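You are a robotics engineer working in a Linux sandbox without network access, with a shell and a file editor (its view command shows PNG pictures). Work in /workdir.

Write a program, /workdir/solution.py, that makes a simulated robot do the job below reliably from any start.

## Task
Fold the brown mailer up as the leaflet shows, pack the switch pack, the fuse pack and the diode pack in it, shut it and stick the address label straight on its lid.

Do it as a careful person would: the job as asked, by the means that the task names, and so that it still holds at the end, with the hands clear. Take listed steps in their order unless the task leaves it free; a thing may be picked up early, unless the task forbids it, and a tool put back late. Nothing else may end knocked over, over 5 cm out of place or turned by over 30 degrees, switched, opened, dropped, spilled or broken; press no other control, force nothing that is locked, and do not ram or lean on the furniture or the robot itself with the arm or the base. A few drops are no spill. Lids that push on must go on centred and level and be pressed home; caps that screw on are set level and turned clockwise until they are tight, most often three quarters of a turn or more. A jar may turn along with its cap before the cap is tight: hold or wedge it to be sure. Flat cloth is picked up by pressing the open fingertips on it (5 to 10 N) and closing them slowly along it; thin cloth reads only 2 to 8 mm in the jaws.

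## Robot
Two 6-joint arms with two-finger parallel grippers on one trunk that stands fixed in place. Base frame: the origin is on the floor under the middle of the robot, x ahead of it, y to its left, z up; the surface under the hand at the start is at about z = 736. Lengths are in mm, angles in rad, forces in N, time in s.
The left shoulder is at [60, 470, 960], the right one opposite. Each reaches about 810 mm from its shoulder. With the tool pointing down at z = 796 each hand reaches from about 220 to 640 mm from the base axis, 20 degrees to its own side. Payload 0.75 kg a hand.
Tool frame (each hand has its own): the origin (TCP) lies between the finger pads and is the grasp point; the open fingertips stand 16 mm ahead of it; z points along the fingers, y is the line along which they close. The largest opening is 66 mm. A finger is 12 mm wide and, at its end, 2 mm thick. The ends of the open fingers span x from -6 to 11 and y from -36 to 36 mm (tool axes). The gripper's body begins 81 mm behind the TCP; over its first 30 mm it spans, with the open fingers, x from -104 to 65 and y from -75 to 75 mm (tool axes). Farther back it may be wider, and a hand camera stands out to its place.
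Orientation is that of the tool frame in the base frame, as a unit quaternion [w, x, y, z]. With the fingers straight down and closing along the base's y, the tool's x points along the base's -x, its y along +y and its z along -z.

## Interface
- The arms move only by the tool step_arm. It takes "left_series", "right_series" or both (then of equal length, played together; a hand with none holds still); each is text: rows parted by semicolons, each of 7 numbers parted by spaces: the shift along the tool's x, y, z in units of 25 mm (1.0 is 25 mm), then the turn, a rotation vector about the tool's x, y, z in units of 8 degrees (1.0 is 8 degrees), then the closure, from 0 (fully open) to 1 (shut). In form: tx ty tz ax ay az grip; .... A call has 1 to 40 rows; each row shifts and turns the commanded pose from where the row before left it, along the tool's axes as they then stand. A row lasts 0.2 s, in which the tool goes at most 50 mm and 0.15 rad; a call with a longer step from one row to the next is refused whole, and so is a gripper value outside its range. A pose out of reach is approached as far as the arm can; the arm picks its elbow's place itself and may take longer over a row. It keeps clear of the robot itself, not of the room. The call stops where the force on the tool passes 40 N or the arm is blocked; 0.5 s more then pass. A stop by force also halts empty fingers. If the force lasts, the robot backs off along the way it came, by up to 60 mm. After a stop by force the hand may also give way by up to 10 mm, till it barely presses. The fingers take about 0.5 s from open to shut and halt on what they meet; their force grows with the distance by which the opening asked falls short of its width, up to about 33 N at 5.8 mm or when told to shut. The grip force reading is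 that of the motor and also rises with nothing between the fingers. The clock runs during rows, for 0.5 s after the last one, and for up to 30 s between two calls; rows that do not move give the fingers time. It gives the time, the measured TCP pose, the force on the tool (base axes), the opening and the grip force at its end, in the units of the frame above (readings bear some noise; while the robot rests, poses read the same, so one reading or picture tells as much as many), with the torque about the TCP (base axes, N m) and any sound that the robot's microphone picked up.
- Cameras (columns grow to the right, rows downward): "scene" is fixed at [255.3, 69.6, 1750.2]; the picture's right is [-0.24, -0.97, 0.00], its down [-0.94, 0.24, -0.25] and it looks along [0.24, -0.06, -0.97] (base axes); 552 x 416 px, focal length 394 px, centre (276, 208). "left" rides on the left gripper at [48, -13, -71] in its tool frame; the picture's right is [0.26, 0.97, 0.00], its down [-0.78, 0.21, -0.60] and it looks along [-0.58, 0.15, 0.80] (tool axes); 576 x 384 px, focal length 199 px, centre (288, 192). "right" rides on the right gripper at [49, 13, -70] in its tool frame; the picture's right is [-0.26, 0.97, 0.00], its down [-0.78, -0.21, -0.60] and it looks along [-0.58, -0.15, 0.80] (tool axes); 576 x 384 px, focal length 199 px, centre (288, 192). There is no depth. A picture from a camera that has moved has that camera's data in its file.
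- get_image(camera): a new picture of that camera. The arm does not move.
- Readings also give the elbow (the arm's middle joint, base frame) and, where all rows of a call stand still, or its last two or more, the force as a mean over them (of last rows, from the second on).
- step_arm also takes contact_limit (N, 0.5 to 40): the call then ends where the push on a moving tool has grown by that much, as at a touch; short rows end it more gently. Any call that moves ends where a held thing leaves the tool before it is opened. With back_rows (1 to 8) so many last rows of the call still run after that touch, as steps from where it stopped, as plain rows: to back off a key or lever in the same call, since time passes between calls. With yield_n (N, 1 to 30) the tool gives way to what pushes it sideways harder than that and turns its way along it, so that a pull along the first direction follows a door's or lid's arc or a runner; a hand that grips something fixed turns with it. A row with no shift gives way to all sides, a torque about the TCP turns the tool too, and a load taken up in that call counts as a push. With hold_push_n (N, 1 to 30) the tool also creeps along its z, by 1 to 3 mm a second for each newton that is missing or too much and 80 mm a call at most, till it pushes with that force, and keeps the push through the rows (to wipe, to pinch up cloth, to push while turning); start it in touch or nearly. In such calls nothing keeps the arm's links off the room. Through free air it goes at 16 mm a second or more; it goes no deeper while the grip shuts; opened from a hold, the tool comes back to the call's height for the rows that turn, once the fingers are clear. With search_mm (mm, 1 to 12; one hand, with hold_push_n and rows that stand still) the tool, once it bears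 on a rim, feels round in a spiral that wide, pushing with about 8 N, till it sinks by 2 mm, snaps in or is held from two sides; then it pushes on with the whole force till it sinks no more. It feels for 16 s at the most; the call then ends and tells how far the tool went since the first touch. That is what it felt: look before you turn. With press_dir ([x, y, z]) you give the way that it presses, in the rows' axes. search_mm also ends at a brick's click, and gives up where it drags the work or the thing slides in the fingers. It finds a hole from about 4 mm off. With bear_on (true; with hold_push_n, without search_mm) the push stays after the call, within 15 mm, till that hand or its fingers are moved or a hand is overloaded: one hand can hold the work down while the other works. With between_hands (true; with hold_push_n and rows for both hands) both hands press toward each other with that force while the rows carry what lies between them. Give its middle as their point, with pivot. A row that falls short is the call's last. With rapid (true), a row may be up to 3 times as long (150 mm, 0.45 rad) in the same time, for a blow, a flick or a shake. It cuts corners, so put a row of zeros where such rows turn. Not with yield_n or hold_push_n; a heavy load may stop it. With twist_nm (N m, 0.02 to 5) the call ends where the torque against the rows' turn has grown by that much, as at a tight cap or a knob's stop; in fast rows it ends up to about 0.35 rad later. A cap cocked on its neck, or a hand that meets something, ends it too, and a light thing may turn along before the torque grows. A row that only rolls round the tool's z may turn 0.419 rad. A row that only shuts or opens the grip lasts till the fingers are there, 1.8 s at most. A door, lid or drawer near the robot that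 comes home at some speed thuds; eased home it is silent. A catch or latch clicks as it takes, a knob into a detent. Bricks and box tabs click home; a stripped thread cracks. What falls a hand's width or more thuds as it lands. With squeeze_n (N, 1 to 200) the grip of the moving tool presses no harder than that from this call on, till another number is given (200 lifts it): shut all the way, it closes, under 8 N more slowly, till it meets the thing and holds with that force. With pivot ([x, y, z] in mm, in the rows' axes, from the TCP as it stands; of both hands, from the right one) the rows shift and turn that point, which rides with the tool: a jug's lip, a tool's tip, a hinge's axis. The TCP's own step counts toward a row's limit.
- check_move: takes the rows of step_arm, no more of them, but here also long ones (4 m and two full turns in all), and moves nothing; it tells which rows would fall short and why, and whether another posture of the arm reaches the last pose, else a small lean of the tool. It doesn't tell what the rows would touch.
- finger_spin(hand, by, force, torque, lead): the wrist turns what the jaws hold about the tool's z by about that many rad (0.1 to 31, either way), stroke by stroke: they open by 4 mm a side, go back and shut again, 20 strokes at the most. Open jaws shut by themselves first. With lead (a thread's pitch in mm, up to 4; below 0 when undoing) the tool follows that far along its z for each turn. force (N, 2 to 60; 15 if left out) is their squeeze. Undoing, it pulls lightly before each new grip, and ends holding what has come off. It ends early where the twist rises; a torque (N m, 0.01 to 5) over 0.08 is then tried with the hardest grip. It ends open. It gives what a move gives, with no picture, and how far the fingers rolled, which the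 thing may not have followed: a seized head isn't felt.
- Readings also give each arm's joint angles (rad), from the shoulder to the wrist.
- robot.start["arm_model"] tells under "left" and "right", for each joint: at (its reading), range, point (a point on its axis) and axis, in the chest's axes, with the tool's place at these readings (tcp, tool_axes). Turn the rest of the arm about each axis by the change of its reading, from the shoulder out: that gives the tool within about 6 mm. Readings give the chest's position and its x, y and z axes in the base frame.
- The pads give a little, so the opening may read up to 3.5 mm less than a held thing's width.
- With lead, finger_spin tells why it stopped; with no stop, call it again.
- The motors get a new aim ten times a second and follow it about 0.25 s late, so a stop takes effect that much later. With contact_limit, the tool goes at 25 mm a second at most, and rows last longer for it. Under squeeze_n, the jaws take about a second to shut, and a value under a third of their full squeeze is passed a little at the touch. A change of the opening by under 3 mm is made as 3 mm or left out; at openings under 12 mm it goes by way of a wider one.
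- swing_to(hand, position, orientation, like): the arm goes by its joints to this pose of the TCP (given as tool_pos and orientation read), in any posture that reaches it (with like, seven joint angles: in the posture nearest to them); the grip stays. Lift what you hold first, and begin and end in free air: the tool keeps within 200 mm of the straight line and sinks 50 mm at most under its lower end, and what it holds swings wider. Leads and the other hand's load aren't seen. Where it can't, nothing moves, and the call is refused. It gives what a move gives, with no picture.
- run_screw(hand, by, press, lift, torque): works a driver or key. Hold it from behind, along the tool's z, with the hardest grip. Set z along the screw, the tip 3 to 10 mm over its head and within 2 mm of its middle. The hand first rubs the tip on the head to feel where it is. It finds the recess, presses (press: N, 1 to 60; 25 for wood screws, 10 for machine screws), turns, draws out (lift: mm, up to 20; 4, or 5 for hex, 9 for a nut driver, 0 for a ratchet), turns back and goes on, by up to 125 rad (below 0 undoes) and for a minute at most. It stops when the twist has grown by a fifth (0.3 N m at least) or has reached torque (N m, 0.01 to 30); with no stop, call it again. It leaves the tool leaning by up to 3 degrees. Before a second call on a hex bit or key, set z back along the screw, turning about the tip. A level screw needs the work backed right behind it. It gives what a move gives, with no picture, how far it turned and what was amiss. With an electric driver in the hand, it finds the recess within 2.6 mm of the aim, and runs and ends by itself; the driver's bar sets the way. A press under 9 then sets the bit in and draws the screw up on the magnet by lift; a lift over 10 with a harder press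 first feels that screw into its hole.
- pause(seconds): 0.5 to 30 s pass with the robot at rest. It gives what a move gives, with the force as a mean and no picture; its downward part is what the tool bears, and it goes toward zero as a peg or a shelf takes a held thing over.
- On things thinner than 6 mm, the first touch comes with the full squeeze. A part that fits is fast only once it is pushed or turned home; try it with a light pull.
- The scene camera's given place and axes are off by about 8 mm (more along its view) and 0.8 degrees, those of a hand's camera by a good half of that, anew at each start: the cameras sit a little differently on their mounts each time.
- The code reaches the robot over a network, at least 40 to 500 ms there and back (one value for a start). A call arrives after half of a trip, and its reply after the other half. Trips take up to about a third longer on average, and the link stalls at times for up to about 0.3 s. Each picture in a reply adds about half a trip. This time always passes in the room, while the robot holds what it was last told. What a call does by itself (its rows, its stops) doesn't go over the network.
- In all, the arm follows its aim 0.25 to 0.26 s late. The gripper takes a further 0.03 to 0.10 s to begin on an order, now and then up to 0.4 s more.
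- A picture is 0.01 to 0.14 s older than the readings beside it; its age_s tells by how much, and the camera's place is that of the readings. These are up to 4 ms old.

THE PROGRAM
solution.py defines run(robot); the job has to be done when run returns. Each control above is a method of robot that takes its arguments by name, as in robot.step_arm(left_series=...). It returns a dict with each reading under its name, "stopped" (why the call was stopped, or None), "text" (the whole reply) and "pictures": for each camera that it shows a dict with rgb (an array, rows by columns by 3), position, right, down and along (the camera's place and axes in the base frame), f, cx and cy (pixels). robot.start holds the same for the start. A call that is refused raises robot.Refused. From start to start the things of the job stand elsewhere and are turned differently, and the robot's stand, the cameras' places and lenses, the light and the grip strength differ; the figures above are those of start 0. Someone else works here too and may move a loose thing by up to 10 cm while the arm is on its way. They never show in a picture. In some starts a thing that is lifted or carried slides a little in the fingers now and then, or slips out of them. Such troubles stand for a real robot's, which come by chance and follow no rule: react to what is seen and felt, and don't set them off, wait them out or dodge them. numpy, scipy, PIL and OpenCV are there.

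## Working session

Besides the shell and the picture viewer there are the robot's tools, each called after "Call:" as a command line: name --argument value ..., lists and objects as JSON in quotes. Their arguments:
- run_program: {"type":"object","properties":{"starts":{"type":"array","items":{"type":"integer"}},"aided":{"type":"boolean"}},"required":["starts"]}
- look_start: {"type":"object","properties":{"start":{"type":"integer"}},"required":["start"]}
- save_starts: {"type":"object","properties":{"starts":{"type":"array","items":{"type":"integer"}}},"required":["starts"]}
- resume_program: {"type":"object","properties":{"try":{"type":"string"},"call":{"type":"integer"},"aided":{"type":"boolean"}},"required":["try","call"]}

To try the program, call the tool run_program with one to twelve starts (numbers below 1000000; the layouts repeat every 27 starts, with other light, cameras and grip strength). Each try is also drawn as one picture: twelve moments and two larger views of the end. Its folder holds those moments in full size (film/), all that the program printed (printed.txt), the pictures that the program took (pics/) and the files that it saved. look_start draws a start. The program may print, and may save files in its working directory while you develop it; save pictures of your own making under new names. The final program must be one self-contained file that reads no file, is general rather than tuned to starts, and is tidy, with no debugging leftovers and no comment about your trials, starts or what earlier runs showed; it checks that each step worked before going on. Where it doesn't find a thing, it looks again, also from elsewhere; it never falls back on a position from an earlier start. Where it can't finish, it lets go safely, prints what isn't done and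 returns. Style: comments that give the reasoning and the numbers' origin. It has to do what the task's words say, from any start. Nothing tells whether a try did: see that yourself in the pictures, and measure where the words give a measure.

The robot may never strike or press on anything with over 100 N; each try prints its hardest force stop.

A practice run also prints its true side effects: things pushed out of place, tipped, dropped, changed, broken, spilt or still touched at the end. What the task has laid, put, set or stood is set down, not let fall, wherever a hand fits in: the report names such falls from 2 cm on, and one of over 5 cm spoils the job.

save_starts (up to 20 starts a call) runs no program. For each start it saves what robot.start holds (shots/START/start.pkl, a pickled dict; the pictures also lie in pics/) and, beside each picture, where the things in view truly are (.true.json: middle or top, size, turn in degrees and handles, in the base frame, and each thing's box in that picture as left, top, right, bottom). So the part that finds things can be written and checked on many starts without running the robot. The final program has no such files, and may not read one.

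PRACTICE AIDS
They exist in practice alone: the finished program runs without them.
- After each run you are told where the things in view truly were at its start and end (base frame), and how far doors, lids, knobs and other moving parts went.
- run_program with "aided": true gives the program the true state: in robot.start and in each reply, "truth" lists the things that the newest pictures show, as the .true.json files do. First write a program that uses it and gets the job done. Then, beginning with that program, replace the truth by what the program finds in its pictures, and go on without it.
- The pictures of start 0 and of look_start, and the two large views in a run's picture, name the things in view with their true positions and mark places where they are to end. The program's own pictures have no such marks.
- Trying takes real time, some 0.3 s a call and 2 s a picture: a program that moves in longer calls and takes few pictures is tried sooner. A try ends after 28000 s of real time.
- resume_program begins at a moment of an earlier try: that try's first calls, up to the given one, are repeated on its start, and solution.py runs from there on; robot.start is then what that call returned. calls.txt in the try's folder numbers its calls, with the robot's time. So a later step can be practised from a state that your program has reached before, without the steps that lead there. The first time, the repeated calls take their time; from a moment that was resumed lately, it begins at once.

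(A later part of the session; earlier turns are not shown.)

```bash
cd /workdir && cat src/30_kinematics.py dev/hooks.py dev/tr2.py
```

```text
# ---------------------------------------------------------------------------
# The arms' kinematics and shape
# ---------------------------------------------------------------------------
# Six joints: waist, shoulder, elbow, forearm roll, wrist pitch, tool roll.  At
# zero the arm points straight up.  The lengths
# follow from the joints' places in robot.start["arm_model"].

UPPER_ARM, FOREARM, HAND = 305.85, 300.0, 199.7
JOINT_AXES = Z, Y, Y, Z, Y, Z
SHOULDER = {'left': np.array([60.0, 470.0, 960.0]), 'right': np.array([60.0, -470.0, 960.0])}
# The joints' ranges less a margin.  The wrist pitch stays well above zero and
# the elbow bent, because the robot's own solver loses its way at both.
JOINT_LOW = np.array([-2.6, -1.2, 0.3, -2.95, 0.3, -2.95])
JOINT_HIGH = np.array([2.6, 1.37, 2.7, 2.95, 2.1, 2.95])

OPEN = 66.0
# A fingertip is a chisel edge at this z of the tool, between these two x.
TIP_Z, TIP_X = 15.5, (-1.0, 8.5)
TIP = np.array([np.mean(TIP_X), 0.0, TIP_Z])
FINGER_TAPER = 0.38  # how much thicker a finger gets per mm from its tip


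def link_frames(shoulder, q):
    """The frames of the six joints and, last, of the tool."""
    frames = [shift(shoulder)]
    for j, (axis, length) in enumerate(zip(JOINT_AXES, (0, 0, UPPER_ARM, FOREARM, 0, 0))):
        frames.append(frames[-1] @ shift(length * Z) @ turn(axis, np.degrees(q[..., j])))
    return frames[1:] + [frames[-1] @ shift(HAND * Z)]


def forward(shoulder, q):
    return link_frames(shoulder, q)[-1]


def backward(shoulder, tool):
    """Joints for a tool pose, elbow up and wrist pitch positive.  Out of reach,
    the elbow comes out straight, which is outside its allowed range."""
    wrist = apply(tool, -HAND * Z) - shoulder
    cos_elbow = np.clip((dot(wrist, wrist) - UPPER_ARM ** 2 - FOREARM ** 2) / (2 * UPPER_ARM * FOREARM), -1, 1)
    waist, elbow = np.arctan2(wrist[..., 1], wrist[..., 0]), np.arccos(cos_elbow)
    lift = (np.arctan2(norm(wrist[..., :2]), wrist[..., 2])
            - np.arctan2(FOREARM * np.sin(elbow), UPPER_ARM + FOREARM * cos_elbow))
    forearm = (turn(Z, np.degrees(waist)) @ turn(Y, np.degrees(lift + elbow)))[..., :3, :3]
    m = np.swapaxes(forearm, -1, -2) @ tool[..., :3, :3]
    return np.stack([waist, lift, elbow, np.arctan2(m[..., 1, 2], m[..., 0, 2]),
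                     np.arccos(np.clip(m[..., 2, 2], -1, 1)), np.arctan2(m[..., 2, 1], -m[..., 2, 0])], -1)


def joint_margin(q):
    """How far (rad) the nearest joint is from its end.  The wrist bends less toward
    the side of the big camera, which would meet the forearm."""
    camera_side = 2.1 - 0.55 * np.clip(-1.3 * np.cos(q[..., 5]), 0, 1) - q[..., 4]
    return np.minimum(np.minimum(q - JOINT_LOW, JOINT_HIGH - q).min(-1), camera_side)


def hand_balls(gap):
    """Balls (x, y, z, radius in the tool frame) that fill the hand at this opening."""
    balls = []
    for back in (3, 8, 15, 24, 36, 52, 70):  # each finger is a wedge that widens from its tip
        r = min(1 + 0.21 * back, 14)
        balls += [(x, side * (gap / 2 + 0.95 * r), TIP_Z - back, r) for side in (-1, 1)
                  for x in (TIP_X[0] - 0.4 * back + r, TIP_X[1] + 0.24 * back - r)]
    balls += [(x, y, -90, 15) for x in (-10, 10) for y in (-63, 63)]  # the ends of the fingers' rail
    balls += [(0, y, -95, 24) for y in (-36, 36)]
    balls += [(52, 0, -84, 19), (-80, 0, -112, 32)]  # the two cameras
    balls += [(-4, 0, -112, 38), (0, 0, -158, 36), (0, 0, -HAND, 42)]  # motors and wrist
    return np.array(balls, float)


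# The fingers' tips, middles and roots and the hand's body; they suffice for coarse checks.
SPARSE = np.r_[4, 7, 16, 19, 24:39]


def moved_balls(pose, balls):
    centres = balls[:, :3] @ np.swapaxes(pose[..., :3, :3], -1, -2) + pose[..., None, :3, 3]
    return np.concatenate([centres, np.broadcast_to(balls[:, 3:], centres.shape[:-1] + (1,))], -1)


FOREARM_BALLS = np.array([(0, 0, z, 40) for z in (0, 60, 120, 180, 240)], float)


def balls_apart(a, b):
    """The least gap between two sets of balls."""
    gaps = norm(a[..., :, None, :3] - b[..., None, :, :3]) - a[..., :, None, 3] - b[..., None, :, 3]
    return gaps.min((-1, -2))
# ---- development hooks (not part of the final program) ----
import pickle, time, os, sys, traceback, json
np.set_printoptions(suppress=True, linewidth=220, precision=1)
SHORT={'bottom':'tip','front wall':'F','back wall':'B','right front ear':'RFe','right back ear':'RBe','left front ear':'LFe','left back ear':'LBe','right outer wall':'Ro','right wall top':'Rt','right inner wall':'Ri','left outer wall':'Lo','left wall top':'Lt','left inner wall':'Li','lid':'lid','right wing':'Rw','left wing':'Lw','tuck':'tuck'}
def tname(n): return 'brown mailer '+{'tuck':'tuck flap','right wing':'right lid wing','left wing':'left lid wing'}.get(n,n)
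def astr(A): return ' '.join(f'{SHORT[k]}{v:.0f}' for k,v in A.items() if k in SHORT and abs(v)>1.5)
B=None
class Spy:
    def __init__(s,robot,n=0):
        s.r=robot; s.start=robot.start; s.Refused=robot.Refused; s.n=n; s.truth={}; s.fresh={}; s.f=open('log.txt','w',buffering=1); s.pk=open('log.pkl','wb'); s.t=0; s.t0=time.time(); s.note(robot.start)
        global SPY; SPY=s
    def note(s,r):
        s.fresh={t['name']:t for t in r.get('truth') or []}; s.truth.update(s.fresh); s.t=r.get('time',s.t)
    def __getattr__(s,k):
        if k.startswith('__'): raise AttributeError(k)
        def call(**kw):
            r=getattr(s.r,k)(**kw); s.n+=1; s.note(r)
            e={a:b for a,b in r.items() if a!='pictures'}; e.update(n=s.n,call=k,camera=kw.get('camera'),cmd=B and {a.name:(a.sent,a.q,a.sense,a.push,a.zero,a.trim,a.foot,a.mount) for a in B.rig.arms},mailer=B and B.mailer and (B.mailer.pose,B.mailer.angles),true=(s.truth.get('brown mailer'),s.angles()))
            pickle.dump(e,s.pk); s.pk.flush()
            if r.get('stopped'): log('STOP',r['stopped'][:150])
            for l in r.get('text','').split('\n'):
                if 'sound' in l or 'short' in l: log('  >>',l[:200])
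            return r
        return call
    def angles(s):
        A={n:s.truth[tname(n)]['now'] for n in NAMES if tname(n) in s.truth}; t=s.truth.get('brown mailer',{}).get('tilt',0)
        return dict(A,bottom=t*(t>12))
    def tstr(s):
        m=s.truth.get('brown mailer')
        return (f"M{[int(v) for v in m['centre']]}/{m['yaw']:.0f}/{m['tilt']:.0f} " if m else '')+astr(s.angles())
def log(*a): print(SPY.n,f'{SPY.t:.0f}s',*a,file=SPY.f)
def save(b,tag):
    rig=b.rig
    st=dict(n=SPY.n,truth=SPY.truth,arms=[dict(a.__dict__) for a in rig.arms],rig={k:v for k,v in rig.__dict__.items() if k not in('robot','left','right','arms')},
            pose=b.mailer.pose,angles=b.mailer.angles,room=b.room.__dict__,rest={k:v for k,v in b.__dict__.items() if k not in('rig','mailer','room')})
    import gzip; pickle.dump(st,gzip.open(f'state_{SPY.n}.gz','wb',1)); log('SAVED',tag)
def load(b):
    """resume: find the saved state whose readings equal robot.start"""
    import gzip,glob
    me=os.getcwd().split('_')[-1]
    for f in [os.environ['STATE']] if 'STATE' in os.environ else [f for f in open('/workdir/dev/resume.txt').read().split() if f.split('/')[0].split('_')[-1]==me]:
        st=pickle.load(gzip.open(f'/workdir/runs/{f}.gz' if '/' in f else f'/workdir/mock/{f}.gz'))
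        if all(norm(np.subtract(st['arms'][0]['reply'][k],SPY.start[k]))<3 for k in('left_tool_pos','right_tool_pos')) and abs(st['arms'][0]['reply']['time']-SPY.start['time'])<10: break
    else: raise SystemExit('no state matches')
    SPY.n=st['n']; SPY.truth={**st['truth'],**SPY.truth}
    for a,d in zip(b.rig.arms,st['arms']): a.habits=np.zeros((2,6)); a.__dict__.update(d)
    b.rig.__dict__.update(st['rig']); b.mailer=Mailer(st['pose'],st['angles']); b.room=Room.__new__(Room); b.room.__dict__.update(st['room']); b.__dict__.update(st['rest'])
def ps(p): return f'({p[0,3]:.1f},{p[1,3]:.1f})/{yaw_of(p):.1f}'
def wstr(p):
    w=p.stroke.ways; a=w.axes[p.way]; z=-a[:3,2]; az=heading(z); el=np.degrees(np.arcsin(np.clip(z[2],-1,1))); r=-yaw_of(inverse(leaning(az,el,0))@a)%360
    return f'{p.arm.name[0].upper()}@{w.spot[p.way].round().astype(int).tolist()} az{az:.0f} el{el:.0f} r{r:.0f} f{w.follow[p.way]}'.replace(', ',',')
def tipm(b,arm,finger=0,gap=OPEN): return apply(inverse(b.mailer.pose)@arm.tool(),fingertip(finger,gap))
def fm(b,arm): return rotate(inverse(b.mailer.pose),arm.reading('wrist_force')).round()
def trace(cls,name,show):
    f=getattr(cls,name)
    def g(self,*a,**k):
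        r=f(self,*a,**k); t=show(self,r,*a,**k)
        if t: log(name,t)
        return r
    setattr(cls,name,g)
"""tr2.py run first last l|r [panel]: both fingertips in the (true-angle) panel's flat frame"""
import sys,pickle; sys.path.insert(0,'/workdir'); from lib import *
f=open(f'/workdir/runs/{sys.argv[1]}/log.pkl','rb'); a,b=map(int,sys.argv[2:4]); arm={'l':'left','r':'right'}[sys.argv[4]]; name=(sys.argv[5:]+[None])[0]
np.set_printoptions(suppress=True,precision=1,linewidth=200)
while True:
    try: e=pickle.load(f)
    except EOFError: break
    if a<=e['n']<=b and 'time' in e and arm+'_tool_pos' in e:
        sent,q,sense,push,zero,trim,foot,mount=e['cmd'][arm]; S=SHOULDER[arm]
        rep=pose_of(Rotation.from_quat(np.roll(e[arm+'_orientation'],-1)).as_matrix(),e[arm+'_tool_pos']); qm=backward(S,rep)+zero
        t,A=e['true']; A=dict(A,bottom=t['tilt'] if A['back wall']<70 else 0); m=Mailer(e['mailer'][0],{**e['mailer'][1],**A})
        M=inverse(m.frame[name]); T=M@foot@forward(S,qm); g=e[arm+'_gripper_width']
        print(e['n'],apply(T,fingertip(1,g)),apply(T,fingertip(-1,g)) if g>1 else '','s%.0f'%e[arm+'_grip_force'],rotate(M,e[arm+'_wrist_force']).round().astype(int),[int(v) for v in t['centre']],t['yaw'],t['tilt'],name and '%.1f'%A.get(name,-9))
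```

```bash
cd /workdir && cat > /tmp/a.py <<'E'
import sys,pickle,glob; sys.path.insert(0,'/workdir'); from lib import *
np.set_printoptions(suppress=True,precision=2,linewidth=200)
for fn in sorted(glob.glob('runs/0[3-6]*/log.pkl')):
  f=open(fn,'rb')
  while True:
    try: e=pickle.load(f)
    except Exception: break
    t=e.get('text','')
    if 'would meet' in t:
        l=[l for l in t.split('\n') if 'would meet' in l][0]; arm='left' if l.startswith('left') else 'right'
        sent,q,sense,push,zero,trim,foot,mount=e['cmd'][arm]; S=SHOULDER[arm]
        fr=link_frames(S,q)
        print(fn[5:16],e['n'],arm,l[l.index('('):][:70],'q',q,'tcp',fr[-1][:3,3].round(),'wrist',fr[3][:3,3].round())
E
python3 /tmp/a.py | tail -12
```

```text
049_start3/ 393 left (row 27: the arm would meet the robot's body; short by 12.0 mm and 0.0 q [-1.05  1.06  0.99 -0.04  0.74 -0.03] tcp [356. -54. 785.] wrist [327.   8. 973.]
062_start2/ 102 left (row 3: the arm would meet the robot's body; short by 8.0 mm and 0.0 r q [-1.1   0.99  1.31 -0.9   0.68  0.89] tcp [220. -58. 768.] wrist [278.  44. 929.]
063_start0/ 333 left (row 28: the arm would meet the robot's body; short by 22.0 mm and 0.0 q [-1.26  1.06  1.03  0.73  0.77 -1.38] tcp [331. -71. 795.] wrist [221. -31. 957.]
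063_start8/ 126 left (row 31: the arm would meet the robot's body; short by 4.0 mm and 0.0  q [-1.22  1.02  1.09  0.64  0.6  -1.85] tcp [333. -84. 804.] wrist [237. -18. 966.]
```

```bash
cd /workdir && cat dev/ed.py go.sh all.sh && cat > /tmp/e.py <<'E'
import sys; sys.path.insert(0,'/workdir/dev')
from ed import sub
sub('30','''def hand_balls(gap):''','''def trunk_gap(shoulder, tool):
    """The robot keeps the centre line of an arm 222 mm from the base's axis.  This is how much farther it is."""
    wrist = apply(tool, -HAND * Z)
    points = [shoulder + share * (wrist - shoulder) for share in (0.7, 0.85, 1)]
    return norm(np.array(points + [apply(tool, -HAND / 2 * Z), tool[..., :3, 3]]) * LEVEL).min(0) - 222


def hand_balls(gap):''')
sub('58','''                 (abs(q - (q if''','''                 (25 - trunk_gap(arm.shoulder, tool)) / 15,
                 (abs(q - (q if''')
sub('60','''                       balls_apart(balls, other_balls)], 0)''','''                       balls_apart(balls, other_balls), 3 * trunk_gap(arm.shoulder, arm.tool(joints))], 0)''')
sub('58','''def cast_task(room, arms, task, station):
    """Share a task out among the arms.  Gives the cost and the parts."""
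''','''def has_room(room, task, stations):
    """Whether the mailer can go through the task's shapes at these stations."""
    return np.all([room.crowding(key.shape, stations) < 1 for key in task.strokes[0].keys[2::3]], 0)


def cast_task(room, arms, task, station):
    """Share a task out among the arms.  Gives the cost and the parts."""
    if not has_room(room, task, station[None]):
        return np.inf, None
''')
sub('58','''            keep = cheapest(costs, 400)
''','''            keep = cheapest(costs, 600)
            keep = keep[has_room(self.room, task, self.poses[stations[keep]])][:400] if len(keep) else keep
''')
sub('58','''    def __init__(self, room, arms, mailer):
        self.room,''','''    def __init__(self, room, arms, mailer, shunned=()):
        self.room,''')
sub('58','''        toll, turning_toll =''','''        for pose in shunned:
            strains[1, self.apart(self.poses, pose) < 36] = 1
        toll, turning_toll =''')
sub('65','''        goal = None
        for _ in range(14):''','''        goal, shunned = None, []
        for _ in range(14):''')
sub('65','Stations(self.room, self.rig.arms, self.mailer)','Stations(self.room, self.rig.arms, self.mailer, shunned)')
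sub('65','''                    self.slide(stations.track(goal))
''','''                    track = stations.track(goal)
                    if not self.slide(track):
                        goal, shunned = None, shunned + [track[:3][-1]]
''')
sub('65','''        """Slide the mailer along the track as far as one hold allows."""
        carry, parts, track = self.hold_for(track)
        if self.approach(parts):
            carry(parts, np.concatenate([[self.mailer.pose], track[1:]]))
            self.look(*[part.arm for part in parts])
''','''        """Slide the mailer along the track as far as one hold allows.  Tells whether there was a hold."""
        carry, parts, track = self.hold_for(track)
        if parts and self.approach(parts):
            carry(parts, np.concatenate([[self.mailer.pose], track[1:]]))
            self.look(*[part.arm for part in parts])
        return bool(parts)
''')
sub('65','if count <= len(poses):','if count <= len(poses) and Stations.apart(poses[0], poses[count - 1]) > 12:')
sub('65','''        raise Setback('the arms find no hold to slide the mailer by')
''','''        return None, None, track
''')
sub('70','[(121, 76, 0), (121, 92, 0)]','[(120, 66, 0), (120, 73, 0)]')
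sub('70','{name: 166}, dwell=3','{name: 152}, dwell=3')
E
python3 /tmp/e.py; sed -i "s/A\[n\]>78/A[n]>68/; s/ear':90}/ear':82}/; s/^STEPS=\[(tip_up,0/STEPS=[(tip_up,1/" dev/x_back.py; time ./go.sh x_back 063_start8/state_163 063_start0/state_236 048_start2/state_52 048_start3/state_52 2>&1 | tail -30 | cut -c1-200
```

```text
def sub(f,a,b):
    import glob
    f=glob.glob(f'/workdir/src/{f}*.py')[0] if f[0].isdigit() else '/workdir/'+f
    s=open(f).read(); assert s.count(a)==1,(f,a,s.count(a)); open(f,'w').write(s.replace(a,b))
#!/bin/bash
# go.sh tail state : build and dry-run
cd /workdir; [ -n "$2" ] && echo "${@:2}" > dev/resume.txt; python3 build.py dev/aid.py dev/$1.py && python3 dev/mock.py | tail -${N:-14} | cut -c1-200
#!/bin/bash
# all.sh tail [layouts]: mock over layouts
cd /workdir; python3 build.py dev/aid.py dev/$1.py || exit; L=${@:2}; [ -z "$L" ] && L=$(seq 0 26)
export OMP_NUM_THREADS=1 OPENBLAS_NUM_THREADS=1
echo $L | tr ' ' '\n' | xargs -P2 -I{} sh -c 'timeout 500 python3 dev/mock.py {} >/dev/null 2>&1'
for s in $L; do f=/tmp/mock/$s/log.txt; if grep -q DONE $f; then echo -n "$s:d$(grep -c drag $f)t$(grep -c tow $f)s$(grep -c SETB $f) "; else echo -n "$s:FAIL[$(tail -1 $f | cut -d" " -f3- | sed "s/SETBACK //;s/there is no place.*/place/;s/the arms find no hold.*/hold/" | cut -c1-150)] "; fi; done
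212 492s step 7 [13, 33]
217 519s tow R@[55,-94,2] az-102 el0 r270 f0(320.0,-120.0)/110.0
218 524s engage L@[195,-25,0] az-0 el0 r270 f0 R@[-45,-94,2] az-115 el0 r270 f0
228 549s step 8 [4, 30]
229 555s engage R@[-120,73,0] az150 el36 r45 f0.5 L@[45,-94,2] az-78 el0 r90 f0
239 579s step 9 [33, 30]
240 583s engage R@[-120,-73,0] az-150 el36 r90 f0.25 L@[45,-94,2] az-78 el0 r90 f0
250 607s step 10 [121, 127]
251 611s engage R@[-215,-30,1] az180 el0 r90 f74 L@[20,-25,3] az-0 el68 r270 f0
261 632s step 11 [25, 31]
262 637s engage R@[-197,0,0] az-165 el0 r90 f70 L@[45,-94,2] az-78 el0 r90 f0
272 659s step 12 [13, 28]
273 662s engage R@[-195,-25,0] az180 el0 r90 f0 L@[28,-94,2] az-65 el0 r90 f0
283 687s DONE
real	0m19.205s
user	0m20.561s
sys	0m0.288s
```

Call:
resume_program --try "063_start8" --call 163 --aided true

```text
start 8: the program crashed; ended at 595 s after 157 calls; force stops 0; side effects: none; picture: runs/064_start8/film.png
truly, at the start (base frame, mm): brown mailer middle [460.0, -242.0, 746.0], turned 3.0 degrees; switch pack middle [305.0, 65.0, 753.0], turned 39.0 degrees; brown mailer inside top [460.0, -238.0, 748.0], turned 3.0 degrees; fuse pack middle [399.0, 77.0, 753.0], turned 27.0 degrees; diode pack middle [413.0, 158.0, 753.0], turned 112.0 degrees; address label middle [541.0, 6.0, 820.0], turned -60.0 degrees; brown mailer left outer wall middle [346.0, -249.0, 746.0], turned to -0.0 degrees (shut 90.0, open 0.0); brown mailer left wall top middle [311.0, -251.0, 746.0], turned to -0.0 degrees (shut 90.0, open 0.0); brown mailer left back ear middle [353.0, -167.0, 746.0], turned to 0.0 degrees (shut 90.0, open 0.0); brown mailer tuck flap middle [446.0, -1.0, 746.0], turned to -0.0 degrees (shut 90.0, open 0.0); brown mailer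 left inner wall middle [277.0, -253.0, 746.0], turned to -0.0 degrees (shut 90.0, open 0.0); brown mailer left front ear middle [363.0, -330.0, 746.0], turned to -0.0 degrees (shut 90.0, open 0.0); brown mailer back wall middle [456.0, -159.0, 746.0], turned to -0.0 degrees (shut 90.0, open 0.0); brown mailer left lid wing middle [356.0, -84.0, 746.0], turned to 0.0 degrees (shut 90.0, open 0.0); brown mailer front wall middle [465.0, -325.0, 746.0], turned to 0.0 degrees (shut 90.0, open 0.0); brown mailer lid middle [451.0, -78.0, 746.0], turned to -0.0 degrees (shut 90.0, open 0.0)
truly, at the end (base frame, mm): brown mailer middle [424.0, -198.0, 746.0], turned -77.0 degrees; brown mailer inside top [428.0, -197.0, 748.0], turned -77.0 degrees; fuse pack middle [399.0, 77.0, 753.0], turned 27.0 degrees; diode pack middle [413.0, 158.0, 753.0], turned 112.0 degrees; address label middle [541.0, 6.0, 820.0], turned -60.0 degrees; brown mailer left outer wall middle [398.0, -86.0, 746.0], turned to -0.0 degrees (shut 90.0, open 0.0); brown mailer left back ear middle [459.0, -85.0, 775.0], turned to -1.2 degrees (shut 90.0, open 0.0); brown mailer left lid wing middle [474.0, -89.0, 857.0], turned to 0.1 degrees (shut 90.0, open 0.0); brown mailer left wall top middle [391.0, -52.0, 746.0], turned to 0.1 degrees (shut 90.0, open 0.0); brown mailer right lid wing middle [508.0, -275.0, 858.0], turned to 21.4 degrees (shut 90.0, open 0.0); brown mailer left inner wall middle [383.0, -19.0, 746.0], turned to -0.0 degrees (shut 90.0, open 0.0); brown mailer right inner wall middle [466.0, -376.0, 756.0], turned to 10.1 degrees (shut 90.0, open 0.0); brown mailer right wall top middle [458.0, -344.0, 747.0], turned to 4.7 degrees (shut 90.0, open 0.0); brown mailer right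 back ear middle [479.0, -270.0, 781.0], turned to 84.6 degrees (shut 90.0, open 0.0); brown mailer right outer wall middle [450.0, -310.0, 747.0], turned to 0.6 degrees (shut 90.0, open 0.0); brown mailer right front ear middle [408.0, -285.0, 780.0], turned to 88.1 degrees (shut 90.0, open 0.0)
truly, parts that move: brown mailer left outer wall turns from 90 (shut) to 0 (open) degrees: -0 at the start, -0 to 4.2 on the way, -0 at the end; brown mailer left wall top turns from 90 (shut) to 0 (open) degrees: -0 at the start, -0 to 0.1 on the way, 0.1 at the end; brown mailer left back ear turns from 90 (shut) to 0 (open) degrees: 0 at the start, -1.4 to 1.1 on the way, -1.2 at the end; brown mailer tuck flap turns from 90 (shut) to 0 (open) degrees: -0 at the start, -0 to -0 on the way, -0 at the end; brown mailer left inner wall turns from 90 (shut) to 0 (open) degrees: -0 at the start, -0 to -0 on the way, -0 at the end; brown mailer left front ear turns from 90 (shut) to 0 (open) degrees: -0 at the start, -0.8 to 1.2 on the way, 1.1 at the end; brown mailer back wall turns from 90 (shut) to 0 (open) degrees: -0 at the start, -0 to 139.6 on the way, 75.4 at the end; brown mailer left lid wing turns from 90 (shut) to 0 (open) degrees: 0 at the start, 0 to 0.2 on the way, 0.1 at the end
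test
```

```bash
cd /workdir && cat > l.sh <<'E'
#!/bin/bash
N=${N:-200} W=${W:-230} ./lg.sh | grep -v -e ' step ' -e ' drag ' -e ' tow ' | sed 's/look ([^ ]* /look /' | grep -v '/0 $'
E
chmod +x l.sh; ./l.sh
```

```text
== 064_start8
166 366s look M[481,-120,746]/175/0 F80 B82 lid9
177 389s look M[417,-198,746]/-80/0 F80 B80 lid8
181 399s engage R@[120,73,0] az15 el36 r90 f0.25 L@[-45,-94,2] az-128 el0 r90 f0
209 442s perform RBe15|B93 RBe96 Rw32 T2|F83 Rw40|F80 B84 RBe72 Rw22|RBe54
212 442s look M[421,-197,746]/-78/0 F80 B82 lid9 RBe54 Rw22
216 449s engage R@[120,66,0] az-0 el36 r270 f0.25 L@[-45,-94,2] az-128 el0 r90 f0
238 484s perform RBe70|B76 RBe149|RBe110|RBe85
241 484s look M[423,-196,746]/-77/0 F78 B76 lid9 RBe85 Rw22
245 488s engage R@[120,-66,0] az-30 el36 r270 f0.25 L@[-45,-94,2] az-128 el0 r90 f0
268 526s perform RFe14|RFe129|RFe154|RFe88
271 526s look M[423,-198,746]/-77/0 F79 B75 lid8 RBe85 RFe88 Rw22
275 534s engage R@[215,0,1] az-0 el0 r90 f74 L@[-105,0,3] az-150 el54 r225 f0
290 560s perform Rt18 Ri27|Ro13 Rt12 Ri20 T3|Rt4 Ri10|Ro1
293 560s look M[424,-197,746]/-77/0 F79 B75 lid8 RBe85 RFe88 Rt4 Ri10 Rw21
297 563s engage R@[215,0,1] az-0 el0 r90 f74 L@[-105,0,3] az-150 el54 r225 f0
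317 594s perform Ro10 Rt15 Ri23|Ro13 Ri20 Lo3 T3|Rt5 Ri10 Lo-0|Ro1
320 594s look M[424,-198,746]/-77/0 F79 B75 lid8 RBe85 RFe88 Rt5 Ri10 Rw21
states 181 212 216 241 245 271 275 293 297 320
```

```bash
cd /workdir && sed -i "s/sl(A)>18/sl(A)>13/" dev/x_back.py; ./go.sh x_back 064_start8/state_320 2>&1 | tail -3 | cut -c1-200; head -12 /tmp/mock/064*/log.txt | cut -c1-150
```

```text
391 789s step 12 [23, 29]
392 792s engage R@[-195,25,0] az-160 el0 r90 f0 L@[45,-94,2] az-78 el0 r90 f0
402 817s DONE
320 594s step 6 [38, 36]
321 598s engage R@[197,-12,0] az-15 el0 r90 f58 L@[-45,-94,2] az-128 el0 r90 f0
331 621s step 7 [22, 33]
332 623s engage R@[195,-25,0] az-10 el0 r90 f0 L@[-45,-94,2] az-128 el0 r90 f0
342 648s step 8 [10, 31]
347 673s tow R@[-55,-94,2] az-90 el0 r270 f0(340.0,-80.0)/110.0
348 683s engage R@[-120,66,0] az135 el36 r90 f0.5 L@[45,-94,2] az-78 el0 r90 f0
358 707s step 9 [67, 31]
359 711s engage R@[-120,-73,0] az-165 el36 r45 f0.25 L@[45,-94,2] az-78 el0 r90 f0
369 734s step 10 [139, 190]
370 740s engage R@[-215,0,1] az180 el0 r90 f74 L@[-20,0,3] az-0 el68 r225 f0
380 761s step 11 [48, 32]
```

View /workdir/runs/064_start8/film.png

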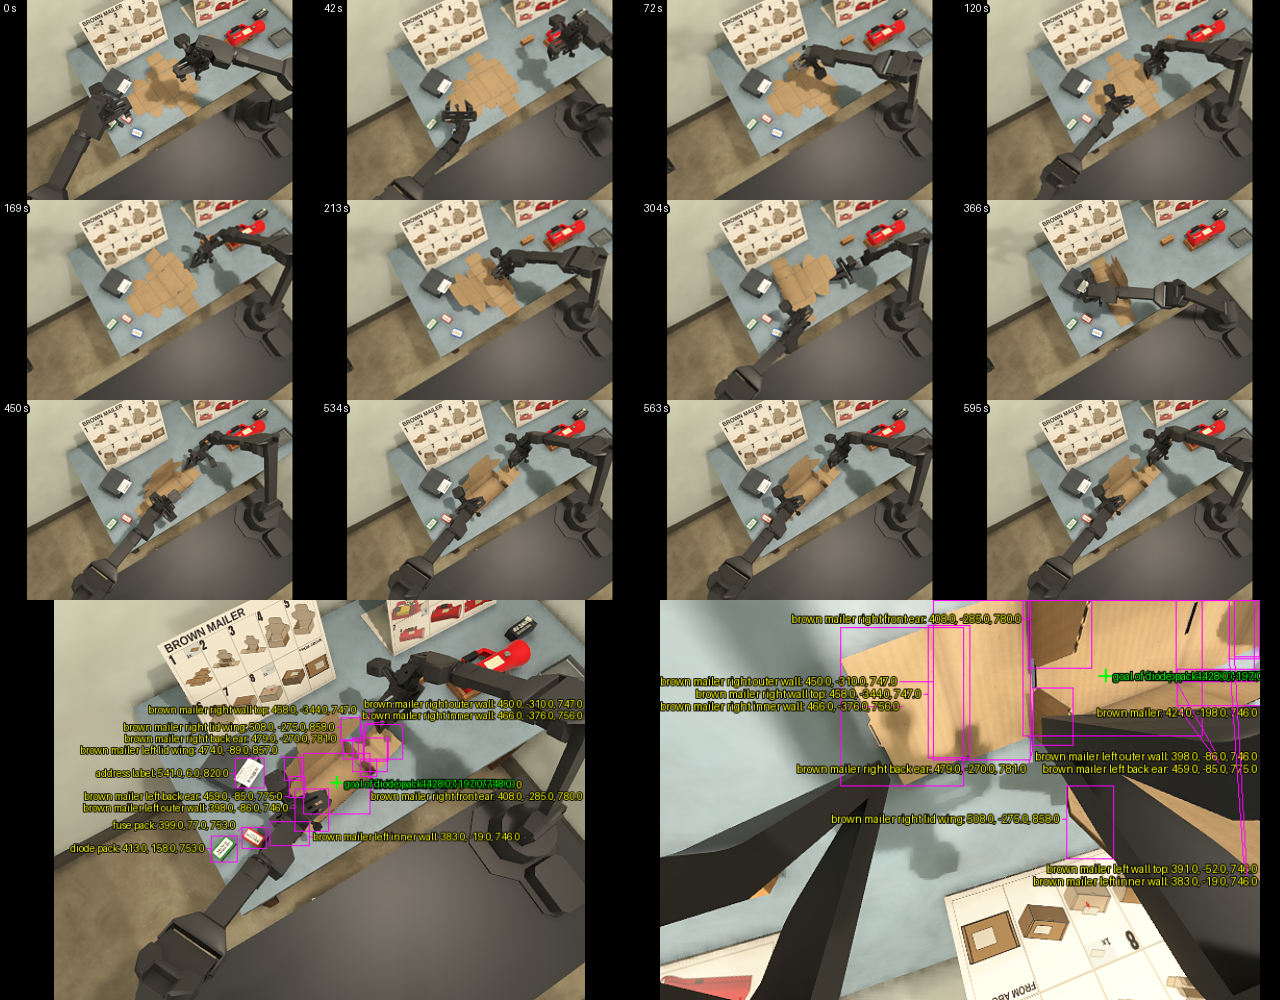

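Call:
resume_program --try "064_start8" --call 320 --aided true

```text
start 8: the program crashed; ended at 775 s after 101 calls; force stops 0; side effects: none; picture: runs/065_start8/film.png
truly, at the start (base frame, mm): brown mailer middle [460.0, -242.0, 746.0], turned 3.0 degrees; switch pack middle [305.0, 65.0, 753.0], turned 39.0 degrees; brown mailer inside top [460.0, -238.0, 748.0], turned 3.0 degrees; fuse pack middle [399.0, 77.0, 753.0], turned 27.0 degrees; diode pack middle [413.0, 158.0, 753.0], turned 112.0 degrees; address label middle [541.0, 6.0, 820.0], turned -60.0 degrees; brown mailer left outer wall middle [346.0, -249.0, 746.0], turned to -0.0 degrees (shut 90.0, open 0.0); brown mailer left wall top middle [311.0, -251.0, 746.0], turned to -0.0 degrees (shut 90.0, open 0.0); brown mailer left back ear middle [353.0, -167.0, 746.0], turned to 0.0 degrees (shut 90.0, open 0.0); brown mailer tuck flap middle [446.0, -1.0, 746.0], turned to -0.0 degrees (shut 90.0, open 0.0); brown mailer left inner wall middle [277.0, -253.0, 746.0], turned to -0.0 degrees (shut 90.0, open 0.0); brown mailer left front ear middle [363.0, -330.0, 746.0], turned to -0.0 degrees (shut 90.0, open 0.0); brown mailer back wall middle [456.0, -159.0, 746.0], turned to -0.0 degrees (shut 90.0, open 0.0); brown mailer left lid wing middle [356.0, -84.0, 746.0], turned to 0.0 degrees (shut 90.0, open 0.0); brown mailer front wall middle [465.0, -325.0, 746.0], turned to 0.0 degrees (shut 90.0, open 0.0); brown mailer lid middle [451.0, -78.0, 746.0], turned to -0.0 degrees (shut 90.0, open 0.0)
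truly, at the end (base frame, mm): brown mailer middle [504.0, -182.0, 796.0], turned 67.0 degrees; switch pack middle [305.0, 65.0, 753.0], turned 39.0 degrees; brown mailer inside top [502.0, -181.0, 793.0], turned 67.0 degrees; fuse pack middle [399.0, 77.0, 753.0], turned 27.0 degrees; diode pack middle [413.0, 158.0, 753.0], turned 112.0 degrees; address label middle [541.0, 6.0, 820.0], turned -60.0 degrees; brown mailer right inner wall middle [479.0, -62.0, 817.0], turned to 60.2 degrees (shut 90.0, open 0.0); brown mailer left front ear middle [455.0, -273.0, 863.0], turned to 1.1 degrees (shut 90.0, open 0.0); brown mailer front wall middle [495.0, -178.0, 864.0], turned to 69.1 degrees (shut 90.0, open 0.0); brown mailer right front ear middle [515.0, -99.0, 846.0], turned to 88.2 degrees (shut 90.0, open 0.0); brown mailer right lid wing middle [425.0, -47.0, 760.0], turned to 20.9 degrees (shut 90.0, open 0.0); brown mailer right outer wall middle [523.0, -78.0, 803.0], turned to 49.7 degrees (shut 90.0, open 0.0); brown mailer right back ear middle [495.0, -88.0, 769.0], turned to 82.2 degrees (shut 90.0, open 0.0); brown mailer lid middle [387.0, -132.0, 752.0], turned to 6.4 degrees (shut 90.0, open 0.0); brown mailer left outer wall middle [458.0, -288.0, 796.0], turned to 0.8 degrees (shut 90.0, open 0.0); brown mailer back wall middle [461.0, -164.0, 747.0], turned to 73.3 degrees (shut 90.0, open 0.0)
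truly, parts that move: brown mailer left outer wall turns from 90 (shut) to 0 (open) degrees: -0 at the start, -0.3 to 2.6 on the way, 0.8 at the end; brown mailer left wall top turns from 90 (shut) to 0 (open) degrees: -0 at the start, -0.3 to 0.1 on the way, -0.3 at the end; brown mailer left back ear turns from 90 (shut) to 0 (open) degrees: 0 at the start, -1.2 to 0.5 on the way, 0.5 at the end; brown mailer tuck flap turns from 90 (shut) to 0 (open) degrees: -0 at the start, -0 to 0.1 on the way, 0.1 at the end; brown mailer left inner wall turns from 90 (shut) to 0 (open) degrees: -0 at the start, -0.3 to -0 on the way, -0.3 at the end; brown mailer left front ear turns from 90 (shut) to 0 (open) degrees: -0 at the start, -0.8 to 1.2 on the way, 1.1 at the end; brown mailer back wall turns from 90 (shut) to 0 (open) degrees: -0 at the start, -0 to 93 on the way, 73.3 at the end; brown mailer left lid wing turns from 90 (shut) to 0 (open) degrees: 0 at the start, 0 to 0.4 on the way, 0.4 at the end
test
```

```bash
cd /workdir && ./l.sh
```

```text
== 065_start8
324 599s look M[424,-198,746]/-77/0 F79 B75 lid8 RBe85 RFe88 Rt5 Ri10 Rw21
324 599s engage R@[197,-12,0] az-15 el0 r90 f58 L@[-45,-94,2] az-128 el0 r90 f0
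346 636s perform Ro9 Rt13 Ri19|Ro50 Rt15 Ri22|RFe107 Ro93 Rt19 Ri25|RBe90 RFe89 Ro89 Rt58 Ri38|Ri20|Rt29
349 636s look M[425,-200,746]/-76/0 F79 B75 lid8 RBe90 RFe88 Ro89 Rt29 Ri20 Rw21
353 644s look M[425,-200,746]/-76/0 F79 B75 lid8 RBe85 RFe88 Ro48 Rt29 Ri20 Rw21
353 644s engage R@[195,25,0] az-20 el0 r270 f0 L@[-45,-94,2] az-128 el0 r90 f0
364 661s SETBACK 7 the right arm cannot follow a line
367 670s look M[409,-194,796]/-74/72 F66 B75 lid8 RBe84 RFe88 Ro39 Rt28 Ri20 Rw21 tip72
370 678s look M[409,-194,796]/-74/72 F66 B71 lid6 RBe84 RFe88 Ro39 Rt28 Ri20 Rw21 tip72
381 697s look M[370,-282,796]/-60/72 F67 B72 lid6 RBe84 RFe88 Ro39 Rt28 Ri20 Rw21 tip72
395 730s look M[492,-170,796]/70/74 F66 B74 lid6 RBe84 RFe88 Ro39 Rt28 Ri20 Rw21 tip74
399 740s engage L@[195,-25,0] az-10 el0 r270 f0 R@[-45,-94,2] az-102 el0 r270 f0
418 774s perform F69 T74|Ro49 Ri23 T73|RBe87 Ro83 Ri26 T73|Ro88 Ri42 T73|RBe92 RFe92 Ro90 Ri106 T73|RBe89 Ri112 T73|RBe82 RFe88 Ro53 Ri63 T73|Ro50 Ri60 T73|tip78 T78|tip73 T73
421 774s look M[504,-182,796]/67/73 F69 B73 lid6 RBe82 RFe88 Ro50 Rt28 Ri60 Rw21 tip73
states 324 349 353 399 421
```

```bash
cd /workdir && cat > /tmp/e.py <<'E'
import sys; sys.path.insert(0,'/workdir/dev')
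from ed import sub
sub('65','''Tells whether the mailer still lies where it did."""''','''Tells whether the mailer is still as it was."""''')
sub('65','''        before = self.mailer.pose
        self.look(*firsts)
        return Stations.apart(before, self.mailer.pose) < 12
''','''        before = self.mailer
        self.look(*firsts)
        return (Stations.apart(before.pose, self.mailer.pose) < 12
                and all(abs(before.angles[name] - self.mailer.angles[name]) < 10 for name in NAMES))
''')
sub('65','''        low = [arm for arm in self.rig.arms if arm.tool()[2, 3] < self.rig.table_z + 60]
        self.lift_off(*low)
''','''        for arm in self.rig.arms:
            tip = apply(arm.tool(), TIP)
            if self.mailer.distance(tip) < arm.gap / 2 + 10 or tip[2] < self.rig.table_z + 40:
                self.lift_off(arm, gap=max(arm.gap, 20 * (tip[2] > self.rig.table_z + 20)))
''')
sub('70','''[spot for spot in on_card((20, 60, 105), (-25, 0, 25)) if shape.distance(np.array(spot)) < 2]''','''[(SIDES[side] * x, y, CARD) for x in (-20, 20, 55) for y in (-25, 0, 25)]''')
sub('70','side_angles(side, 0, 13, 42), 2.9','side_angles(side, 8, 22, 36), 2.9')
E
python3 /tmp/e.py; ./go.sh x_back 065_start8/state_349 2>&1 | tail -1 | cut -c1-200
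```

```text
421 840s DONE
```

Call:
resume_program --try "065_start8" --call 349 --aided true

```text
start 8: the program crashed; ended at 721 s after 51 calls; force stops 0; side effects: none; picture: runs/066_start8/film.png
truly, at the start (base frame, mm): brown mailer middle [460.0, -242.0, 746.0], turned 3.0 degrees; switch pack middle [305.0, 65.0, 753.0], turned 39.0 degrees; brown mailer inside top [460.0, -238.0, 748.0], turned 3.0 degrees; fuse pack middle [399.0, 77.0, 753.0], turned 27.0 degrees; diode pack middle [413.0, 158.0, 753.0], turned 112.0 degrees; address label middle [541.0, 6.0, 820.0], turned -60.0 degrees; brown mailer left outer wall middle [346.0, -249.0, 746.0], turned to -0.0 degrees (shut 90.0, open 0.0); brown mailer left wall top middle [311.0, -251.0, 746.0], turned to -0.0 degrees (shut 90.0, open 0.0); brown mailer left back ear middle [353.0, -167.0, 746.0], turned to 0.0 degrees (shut 90.0, open 0.0); brown mailer tuck flap middle [446.0, -1.0, 746.0], turned to -0.0 degrees (shut 90.0, open 0.0); brown mailer left inner wall middle [277.0, -253.0, 746.0], turned to -0.0 degrees (shut 90.0, open 0.0); brown mailer left front ear middle [363.0, -330.0, 746.0], turned to -0.0 degrees (shut 90.0, open 0.0); brown mailer back wall middle [456.0, -159.0, 746.0], turned to -0.0 degrees (shut 90.0, open 0.0); brown mailer left lid wing middle [356.0, -84.0, 746.0], turned to 0.0 degrees (shut 90.0, open 0.0); brown mailer front wall middle [465.0, -325.0, 746.0], turned to 0.0 degrees (shut 90.0, open 0.0); brown mailer lid middle [451.0, -78.0, 746.0], turned to -0.0 degrees (shut 90.0, open 0.0)
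truly, at the end (base frame, mm): brown mailer middle [422.0, -207.0, 746.0], turned -76.0 degrees; switch pack middle [305.0, 65.0, 753.0], turned 39.0 degrees; brown mailer inside top [426.0, -206.0, 748.0], turned -76.0 degrees; fuse pack middle [399.0, 77.0, 753.0], turned 27.0 degrees; diode pack middle [413.0, 158.0, 753.0], turned 112.0 degrees; address label middle [541.0, 6.0, 820.0], turned -60.0 degrees; brown mailer right inner wall middle [445.0, -303.0, 817.0], turned to 64.4 degrees (shut 90.0, open 0.0); brown mailer right front ear middle [407.0, -294.0, 780.0], turned to 88.2 degrees (shut 90.0, open 0.0); brown mailer right wall top middle [451.0, -328.0, 798.0], turned to 34.7 degrees (shut 90.0, open 0.0); brown mailer left front ear middle [342.0, -121.0, 776.0], turned to 1.1 degrees (shut 90.0, open 0.0); brown mailer right lid wing middle [506.0, -283.0, 858.0], turned to 21.4 degrees (shut 90.0, open 0.0); brown mailer right outer wall middle [447.0, -308.0, 771.0], turned to 50.1 degrees (shut 90.0, open 0.0); brown mailer right back ear middle [477.0, -278.0, 781.0], turned to 84.7 degrees (shut 90.0, open 0.0); brown mailer front wall middle [366.0, -221.0, 777.0], turned to 78.3 degrees (shut 90.0, open 0.0); brown mailer lid middle [492.0, -190.0, 857.0], turned to 7.9 degrees (shut 90.0, open 0.0); brown mailer back wall middle [480.0, -193.0, 777.0], turned to 76.0 degrees (shut 90.0, open 0.0)
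truly, parts that move: brown mailer left outer wall turns from 90 (shut) to 0 (open) degrees: -0 at the start, -0 to 0.6 on the way, 0.4 at the end; brown mailer left wall top turns from 90 (shut) to 0 (open) degrees: -0 at the start, -0 to 0.1 on the way, 0.1 at the end; brown mailer left back ear turns from 90 (shut) to 0 (open) degrees: 0 at the start, -1.2 to 0 on the way, -1.2 at the end; brown mailer tuck flap turns from 90 (shut) to 0 (open) degrees: -0 at the start, -0 to -0 on the way, -0 at the end; brown mailer left inner wall turns from 90 (shut) to 0 (open) degrees: -0 at the start, -0 to -0 on the way, -0 at the end; brown mailer left front ear turns from 90 (shut) to 0 (open) degrees: -0 at the start, -0 to 1.1 on the way, 1.1 at the end; brown mailer back wall turns from 90 (shut) to 0 (open) degrees: -0 at the start, -0 to 76.2 on the way, 76 at the end; brown mailer left lid wing turns from 90 (shut) to 0 (open) degrees: 0 at the start, 0 to 0.1 on the way, 0.1 at the end
test
```

```bash
cd /workdir && ./l.sh; cat src/40_vision.py
```

```text
== 066_start8
353 644s look M[425,-200,746]/-76/0 F79 B75 lid8 RBe85 RFe88 Ro48 Rt29 Ri20 Rw21
357 648s engage R@[195,25,0] az-20 el0 r270 f0 L@[-45,-94,2] az-128 el0 r90 f0
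368 664s SETBACK 7 the right arm cannot follow a line
371 674s look M[424,-203,746]/-76/0 F78 B75 lid8 RBe85 RFe88 Ro47 Rt29 Ri20 Rw21
375 682s engage R@[195,-25,0] az-10 el0 r90 f0 L@[-45,-94,2] az-128 el0 r90 f0
397 720s perform Ro65 Rt33|RBe92 Ro90 Rt49 Ri33|RBe89 Rt70 Ri58|Rt62 Ri118|RBe92 Rt48 Ri108|RBe85 Ro50 Rt35 Ri64
400 720s look M[422,-207,746]/-76/0 F78 B76 lid8 RBe85 RFe88 Ro50 Rt35 Ri64 Rw21
states 357 375 400
# ---------------------------------------------------------------------------
# Seeing the mailer
# ---------------------------------------------------------------------------


def camera_pose(picture):
    axes = Rotation.from_matrix(np.c_[picture['right'], picture['down'], picture['along']])
    return pose_of(axes.as_matrix(), picture['position'])


def table_colour(picture):
    """The table is the coldest large surface in the room; it serves as the grey card."""
    rgb = cv2.GaussianBlur(np.asarray(picture['rgb'], np.float32), (0, 0), 1.5).reshape(-1, 3)
    rgb = rgb[rgb.min(1) > 55]
    warmth = np.log(rgb[:, 0] / rgb[:, 2])
    usual = np.percentile(warmth, 6)
    for _ in range(3):
        like = abs(warmth - usual) < 0.05
        usual = np.median(warmth[like])
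    return np.median(rgb[like], 0)


class View:
    """A picture, the pose of its camera and what its colours mean.
    Colours are divided by the table's, which takes out the camera's cast."""

    def __init__(self, picture, pose, table):
        self.pose = pose
        self.focal = picture['f']
        self.centre = np.array([picture['cx'], picture['cy']]) - 0.5
        self.rgb = cv2.GaussianBlur(np.asarray(picture['rgb'], np.float32), (0, 0), 0.6) / table
        self.grey = self.rgb.mean(2)
        red, green, blue = np.moveaxis(np.log(cv2.GaussianBlur(self.rgb, (0, 0), 0.6) + 0.02), 2, 0)
        # Colour ratios hardly change in shadow.  Warmth is 0 for the table, 0.12 for
        # the feeder, 0.22 for the robot, 0.5 for the floor and 0.63 for the card.
        self.warmth, self.tint = red - blue, green - (red + blue) / 2
        self.card = (abs(self.warmth - 0.7) < 0.2) & (abs(self.tint - 0.03) < 0.08) & (self.grey > 0.2)
        self.table = (abs(self.warmth) < 0.11) & (abs(self.tint) < 0.07) & (self.grey > 0.4)
        # This mix is zero on card however it is lit, and 1 on the table.  Being linear,
        # it has its steepest slope right on a blurred edge, which a ratio would not.
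        self.not_card = (self.rgb[..., 2] - 0.52 * self.rgb[..., 0]) / 0.48

    @property
    def eye(self):
        return self.pose[:3, 3]

    def project(self, points):
        local = (points - self.eye) @ self.pose[:3, :3]
        return self.centre + self.focal * local[..., :2] / np.maximum(local[..., 2:], 1e-3)

    def ground(self, pixels, height):
        """Where the rays through these pixels reach that height."""
        pixels = (np.asarray(pixels, float) - self.centre) / self.focal
        ray = rotate(self.pose, np.concatenate([pixels, np.ones_like(pixels[..., :1])], -1))
        return self.eye + ray * (height - self.eye[2]) / np.minimum(ray[..., 2:], -1e-3)

    def sample(self, image, pixels, outside=0.0):
        return ndimage.map_coordinates(np.asarray(image, np.float32), [pixels[..., 1], pixels[..., 0]],
                                       order=1, cval=outside)


Edges = namedtuple('Edges', 'panel point pixel normal slope behind')


def visible_edges(view, mailer):
    """The panels' edges that the view should show.

    normal points out of the panel in the picture, slope is how the edge moves
    along it (px per mm) when its point moves, behind is the panel that shows
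    beyond the edge (-1: none).
    """
    frames = mailer.frames[EDGE_PANEL]
    middle, out, face = apply(frames, EDGE_POINT), rotate(frames, EDGE_NORMAL), frames[:, :3, 2]
    to_eye = unit(view.eye - middle)
    # Where the cut face shows, the outline is made by its far rim.
    point = middle - MID * face * np.sign(dot(face, to_eye) * dot(out, to_eye))[:, None]
    across = unit(np.cross(np.cross(face, out), to_eye))
    across *= np.sign(dot(across, out))[:, None]
    pixel = view.project(point)
    jacobian = np.stack([view.project(point + 0.01 * axis) - pixel for axis in (X, Y, Z)], -1) / 0.01
    tangent = unit(np.einsum('nij,nj->ni', jacobian, np.cross(face, out)))
    normal = tangent[:, ::-1] * [1, -1]
    slope = np.einsum('ni,nij->nj', normal, jacobian)
    sign = np.sign(dot(slope, across))[:, None]
    margin = MID + 2.5 / np.maximum(abs(dot(slope, across)), 0.05)
    _, covered = mailer.cast(view.eye, middle - out)
    behind, depth = mailer.cast(view.eye, middle + across * margin[:, None])
    keep = ((covered > -2) & (depth > -3 * margin) & (abs(dot(face, to_eye)) > 0.05)
            & (pixel > 3).all(1) & (pixel < 2 * view.centre - 3).all(1) & (dot(to_eye, view.pose[:3, 2]) < -0.3))
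    return Edges(*(a[keep] for a in (EDGE_PANEL, point, pixel, normal * sign, slope * sign, behind)))


def outline_offsets(view, mailer, reach):
    """The edges of card against table that are found within reach (px), and how far off they lie."""
    edges = visible_edges(view, mailer)
    edges = Edges(*(a[edges.behind < 0] for a in edges))
    steps = np.arange(-reach - 3, reach + 3.1, 0.5)
    line = edges.pixel[:, None] + edges.normal[:, None] * steps[:, None]
    value, card, table = (view.sample(image, line) for image in (view.not_card, view.card, view.table))
    rise = value[:, 8:-4] - value[:, 4:-8]
    proper = (card[:, :-12] + card[:, 2:-10] > 0.5) & (table[:, 12:] > 0.5)
    best = np.clip((rise * proper).argmax(1), 1, rise.shape[1] - 2)
    before, peak, after = (rise[np.arange(len(best)), best + k] for k in (-1, 0, 1))
    found = proper[np.arange(len(best)), best] & (peak > 0.12) & (peak >= np.maximum(before, after))
    offset = steps[6:-6][best] + 0.25 * (after - before) / np.maximum(2 * peak - before - after, 1e-6)
    return Edges(*(a[found] for a in edges)), offset[found]


def edge_wrenches(edges, frame):
    """How far (px) each edge moves per unit of a twist given in this frame."""
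    point, slope = apply(inverse(frame), edges.point), edges.slope @ frame[:3, :3]
    return np.c_[np.cross(point, slope), slope]


def robust_step(jacobian, offset, scale, stiffness, drift):
    """One least-squares step that heeds outliers little.  The unknowns are held
    to their first values by the stiffness matrix and have drifted from them."""
    step = np.zeros(len(drift))
    for _ in range(4):
        weight = 1 / (1 + ((offset - jacobian @ step) / scale) ** 2)
        information = jacobian.T @ (jacobian * weight[:, None])
        step = np.linalg.solve(information + stiffness, jacobian.T @ (weight * offset) - stiffness @ drift)
    return step, information


def fit_camera(view, mailer, reaches=(14, 10, 6, 4, 2, 2)):
    """Move the view's camera until the mailer's outline fits.  Gives the information
    matrix of the camera's twist and the number of edge points that fit."""
    stiffness = np.diag(np.repeat([0.05, 30.0], 3) ** -2)
    for reach in reaches:
        edges, offset = outline_offsets(view, mailer, reach)
        step, information = robust_step(-edge_wrenches(edges, view.pose), offset, reach / 5, stiffness, np.zeros(6))
        view.pose = view.pose @ nudge(step)
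    return information, (abs(offset) < 0.7).sum()


def best_match(view, evidence, draw, size, near, spread, yaws, cell, method):
    """Slide the templates draw(yaw, ticks), size wide, over a level plan of the evidence,
    within the spread of the point near.  Gives the best score and its pose."""
    half, slack = int(size / 2 / cell), int(spread / cell)
    ticks = cell * np.arange(-half - slack, half + slack + 1)
    pixels = view.project(near + np.stack(np.meshgrid(ticks, ticks, [0.0]), -1)[:, :, 0])
    plan = cv2.remap(evidence.astype(np.float32), np.clip(pixels, -9, 9999).astype(np.float32), None,
                     cv2.INTER_LINEAR)
    found = []
    for yaw in yaws:
        template = draw(yaw, ticks[slack:len(ticks) - slack]).astype(np.float32)
        _, score, _, corner = cv2.minMaxLoc(cv2.matchTemplate(plan, template, method))
        found.append((score, *ticks[np.add(corner, half)], yaw))
    score, x, y, yaw = max(found)
    return score, lying(near[0] + x, near[1] + y, near[2], yaw)


def search(view, mailer, spread, yaws, cell=5.0):
    """Find the mailer, in its present shape, by its silhouette.  Gives the score (up to 1) and the mailer."""
    near = mailer.pose[:3, 3]

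    def draw(yaw, ticks):
        trial = mailer.at(lying(*near, yaw))
        shape = np.zeros((len(ticks),) * 2, np.uint8)
        for name in NAMES:
            corners = (view.ground(view.project(trial.corners(name)), near[2]) - near)[:, :2]
            cv2.fillPoly(shape, [np.rint(np.clip((corners - ticks[0]) / cell, -999, 999)).astype(np.int32)], 1)
        # Card is expected inside the silhouette and table in a band round it.
        template = 2.0 * shape - cv2.dilate(shape, np.ones((9, 9)))
        return template / abs(template).sum()

    score, pose = best_match(view, 1.0 * view.card - view.table, draw, 660, near, spread, yaws, cell, cv2.TM_CCORR)
    return score, mailer.at(pose)


def fit_mailer(views, mailer, reaches=(8, 5, 3, 2)):
    """Refine where the mailer lies from its outline in these views.  Each camera may
    give a little, by what calibration leaves.  Also gives the number of edge points that fit."""
    sigma = np.r_[0.1, 20, 20, np.tile(np.repeat([0.003, 0.8], 3), len(views))]
    drift = np.zeros(len(sigma))
    for reach in reaches:
        rows, offsets = [], []
        for k, view in enumerate(views):
            edges, offset = outline_offsets(view, mailer, reach)
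            row = np.zeros((len(offset), len(sigma)))
            row[:, :3] = edge_wrenches(edges, mailer.pose)[:, 2:5]
            row[:, 3 + 6 * k:9 + 6 * k] = -edge_wrenches(edges, view.pose)
            rows.append(row)
            offsets.append(offset)
        offsets = np.concatenate(offsets)
        step, _ = robust_step(np.concatenate(rows), offsets, reach / 5, np.diag(sigma ** -2), drift)
        drift += step
        mailer = mailer.at(mailer.pose @ nudge(np.r_[0, 0, step[:3], 0]))
        for k, view in enumerate(views):
            view.pose = view.pose @ nudge(step[3 + 6 * k:9 + 6 * k])
    return mailer, (abs(offsets) < 0.7).sum()
```

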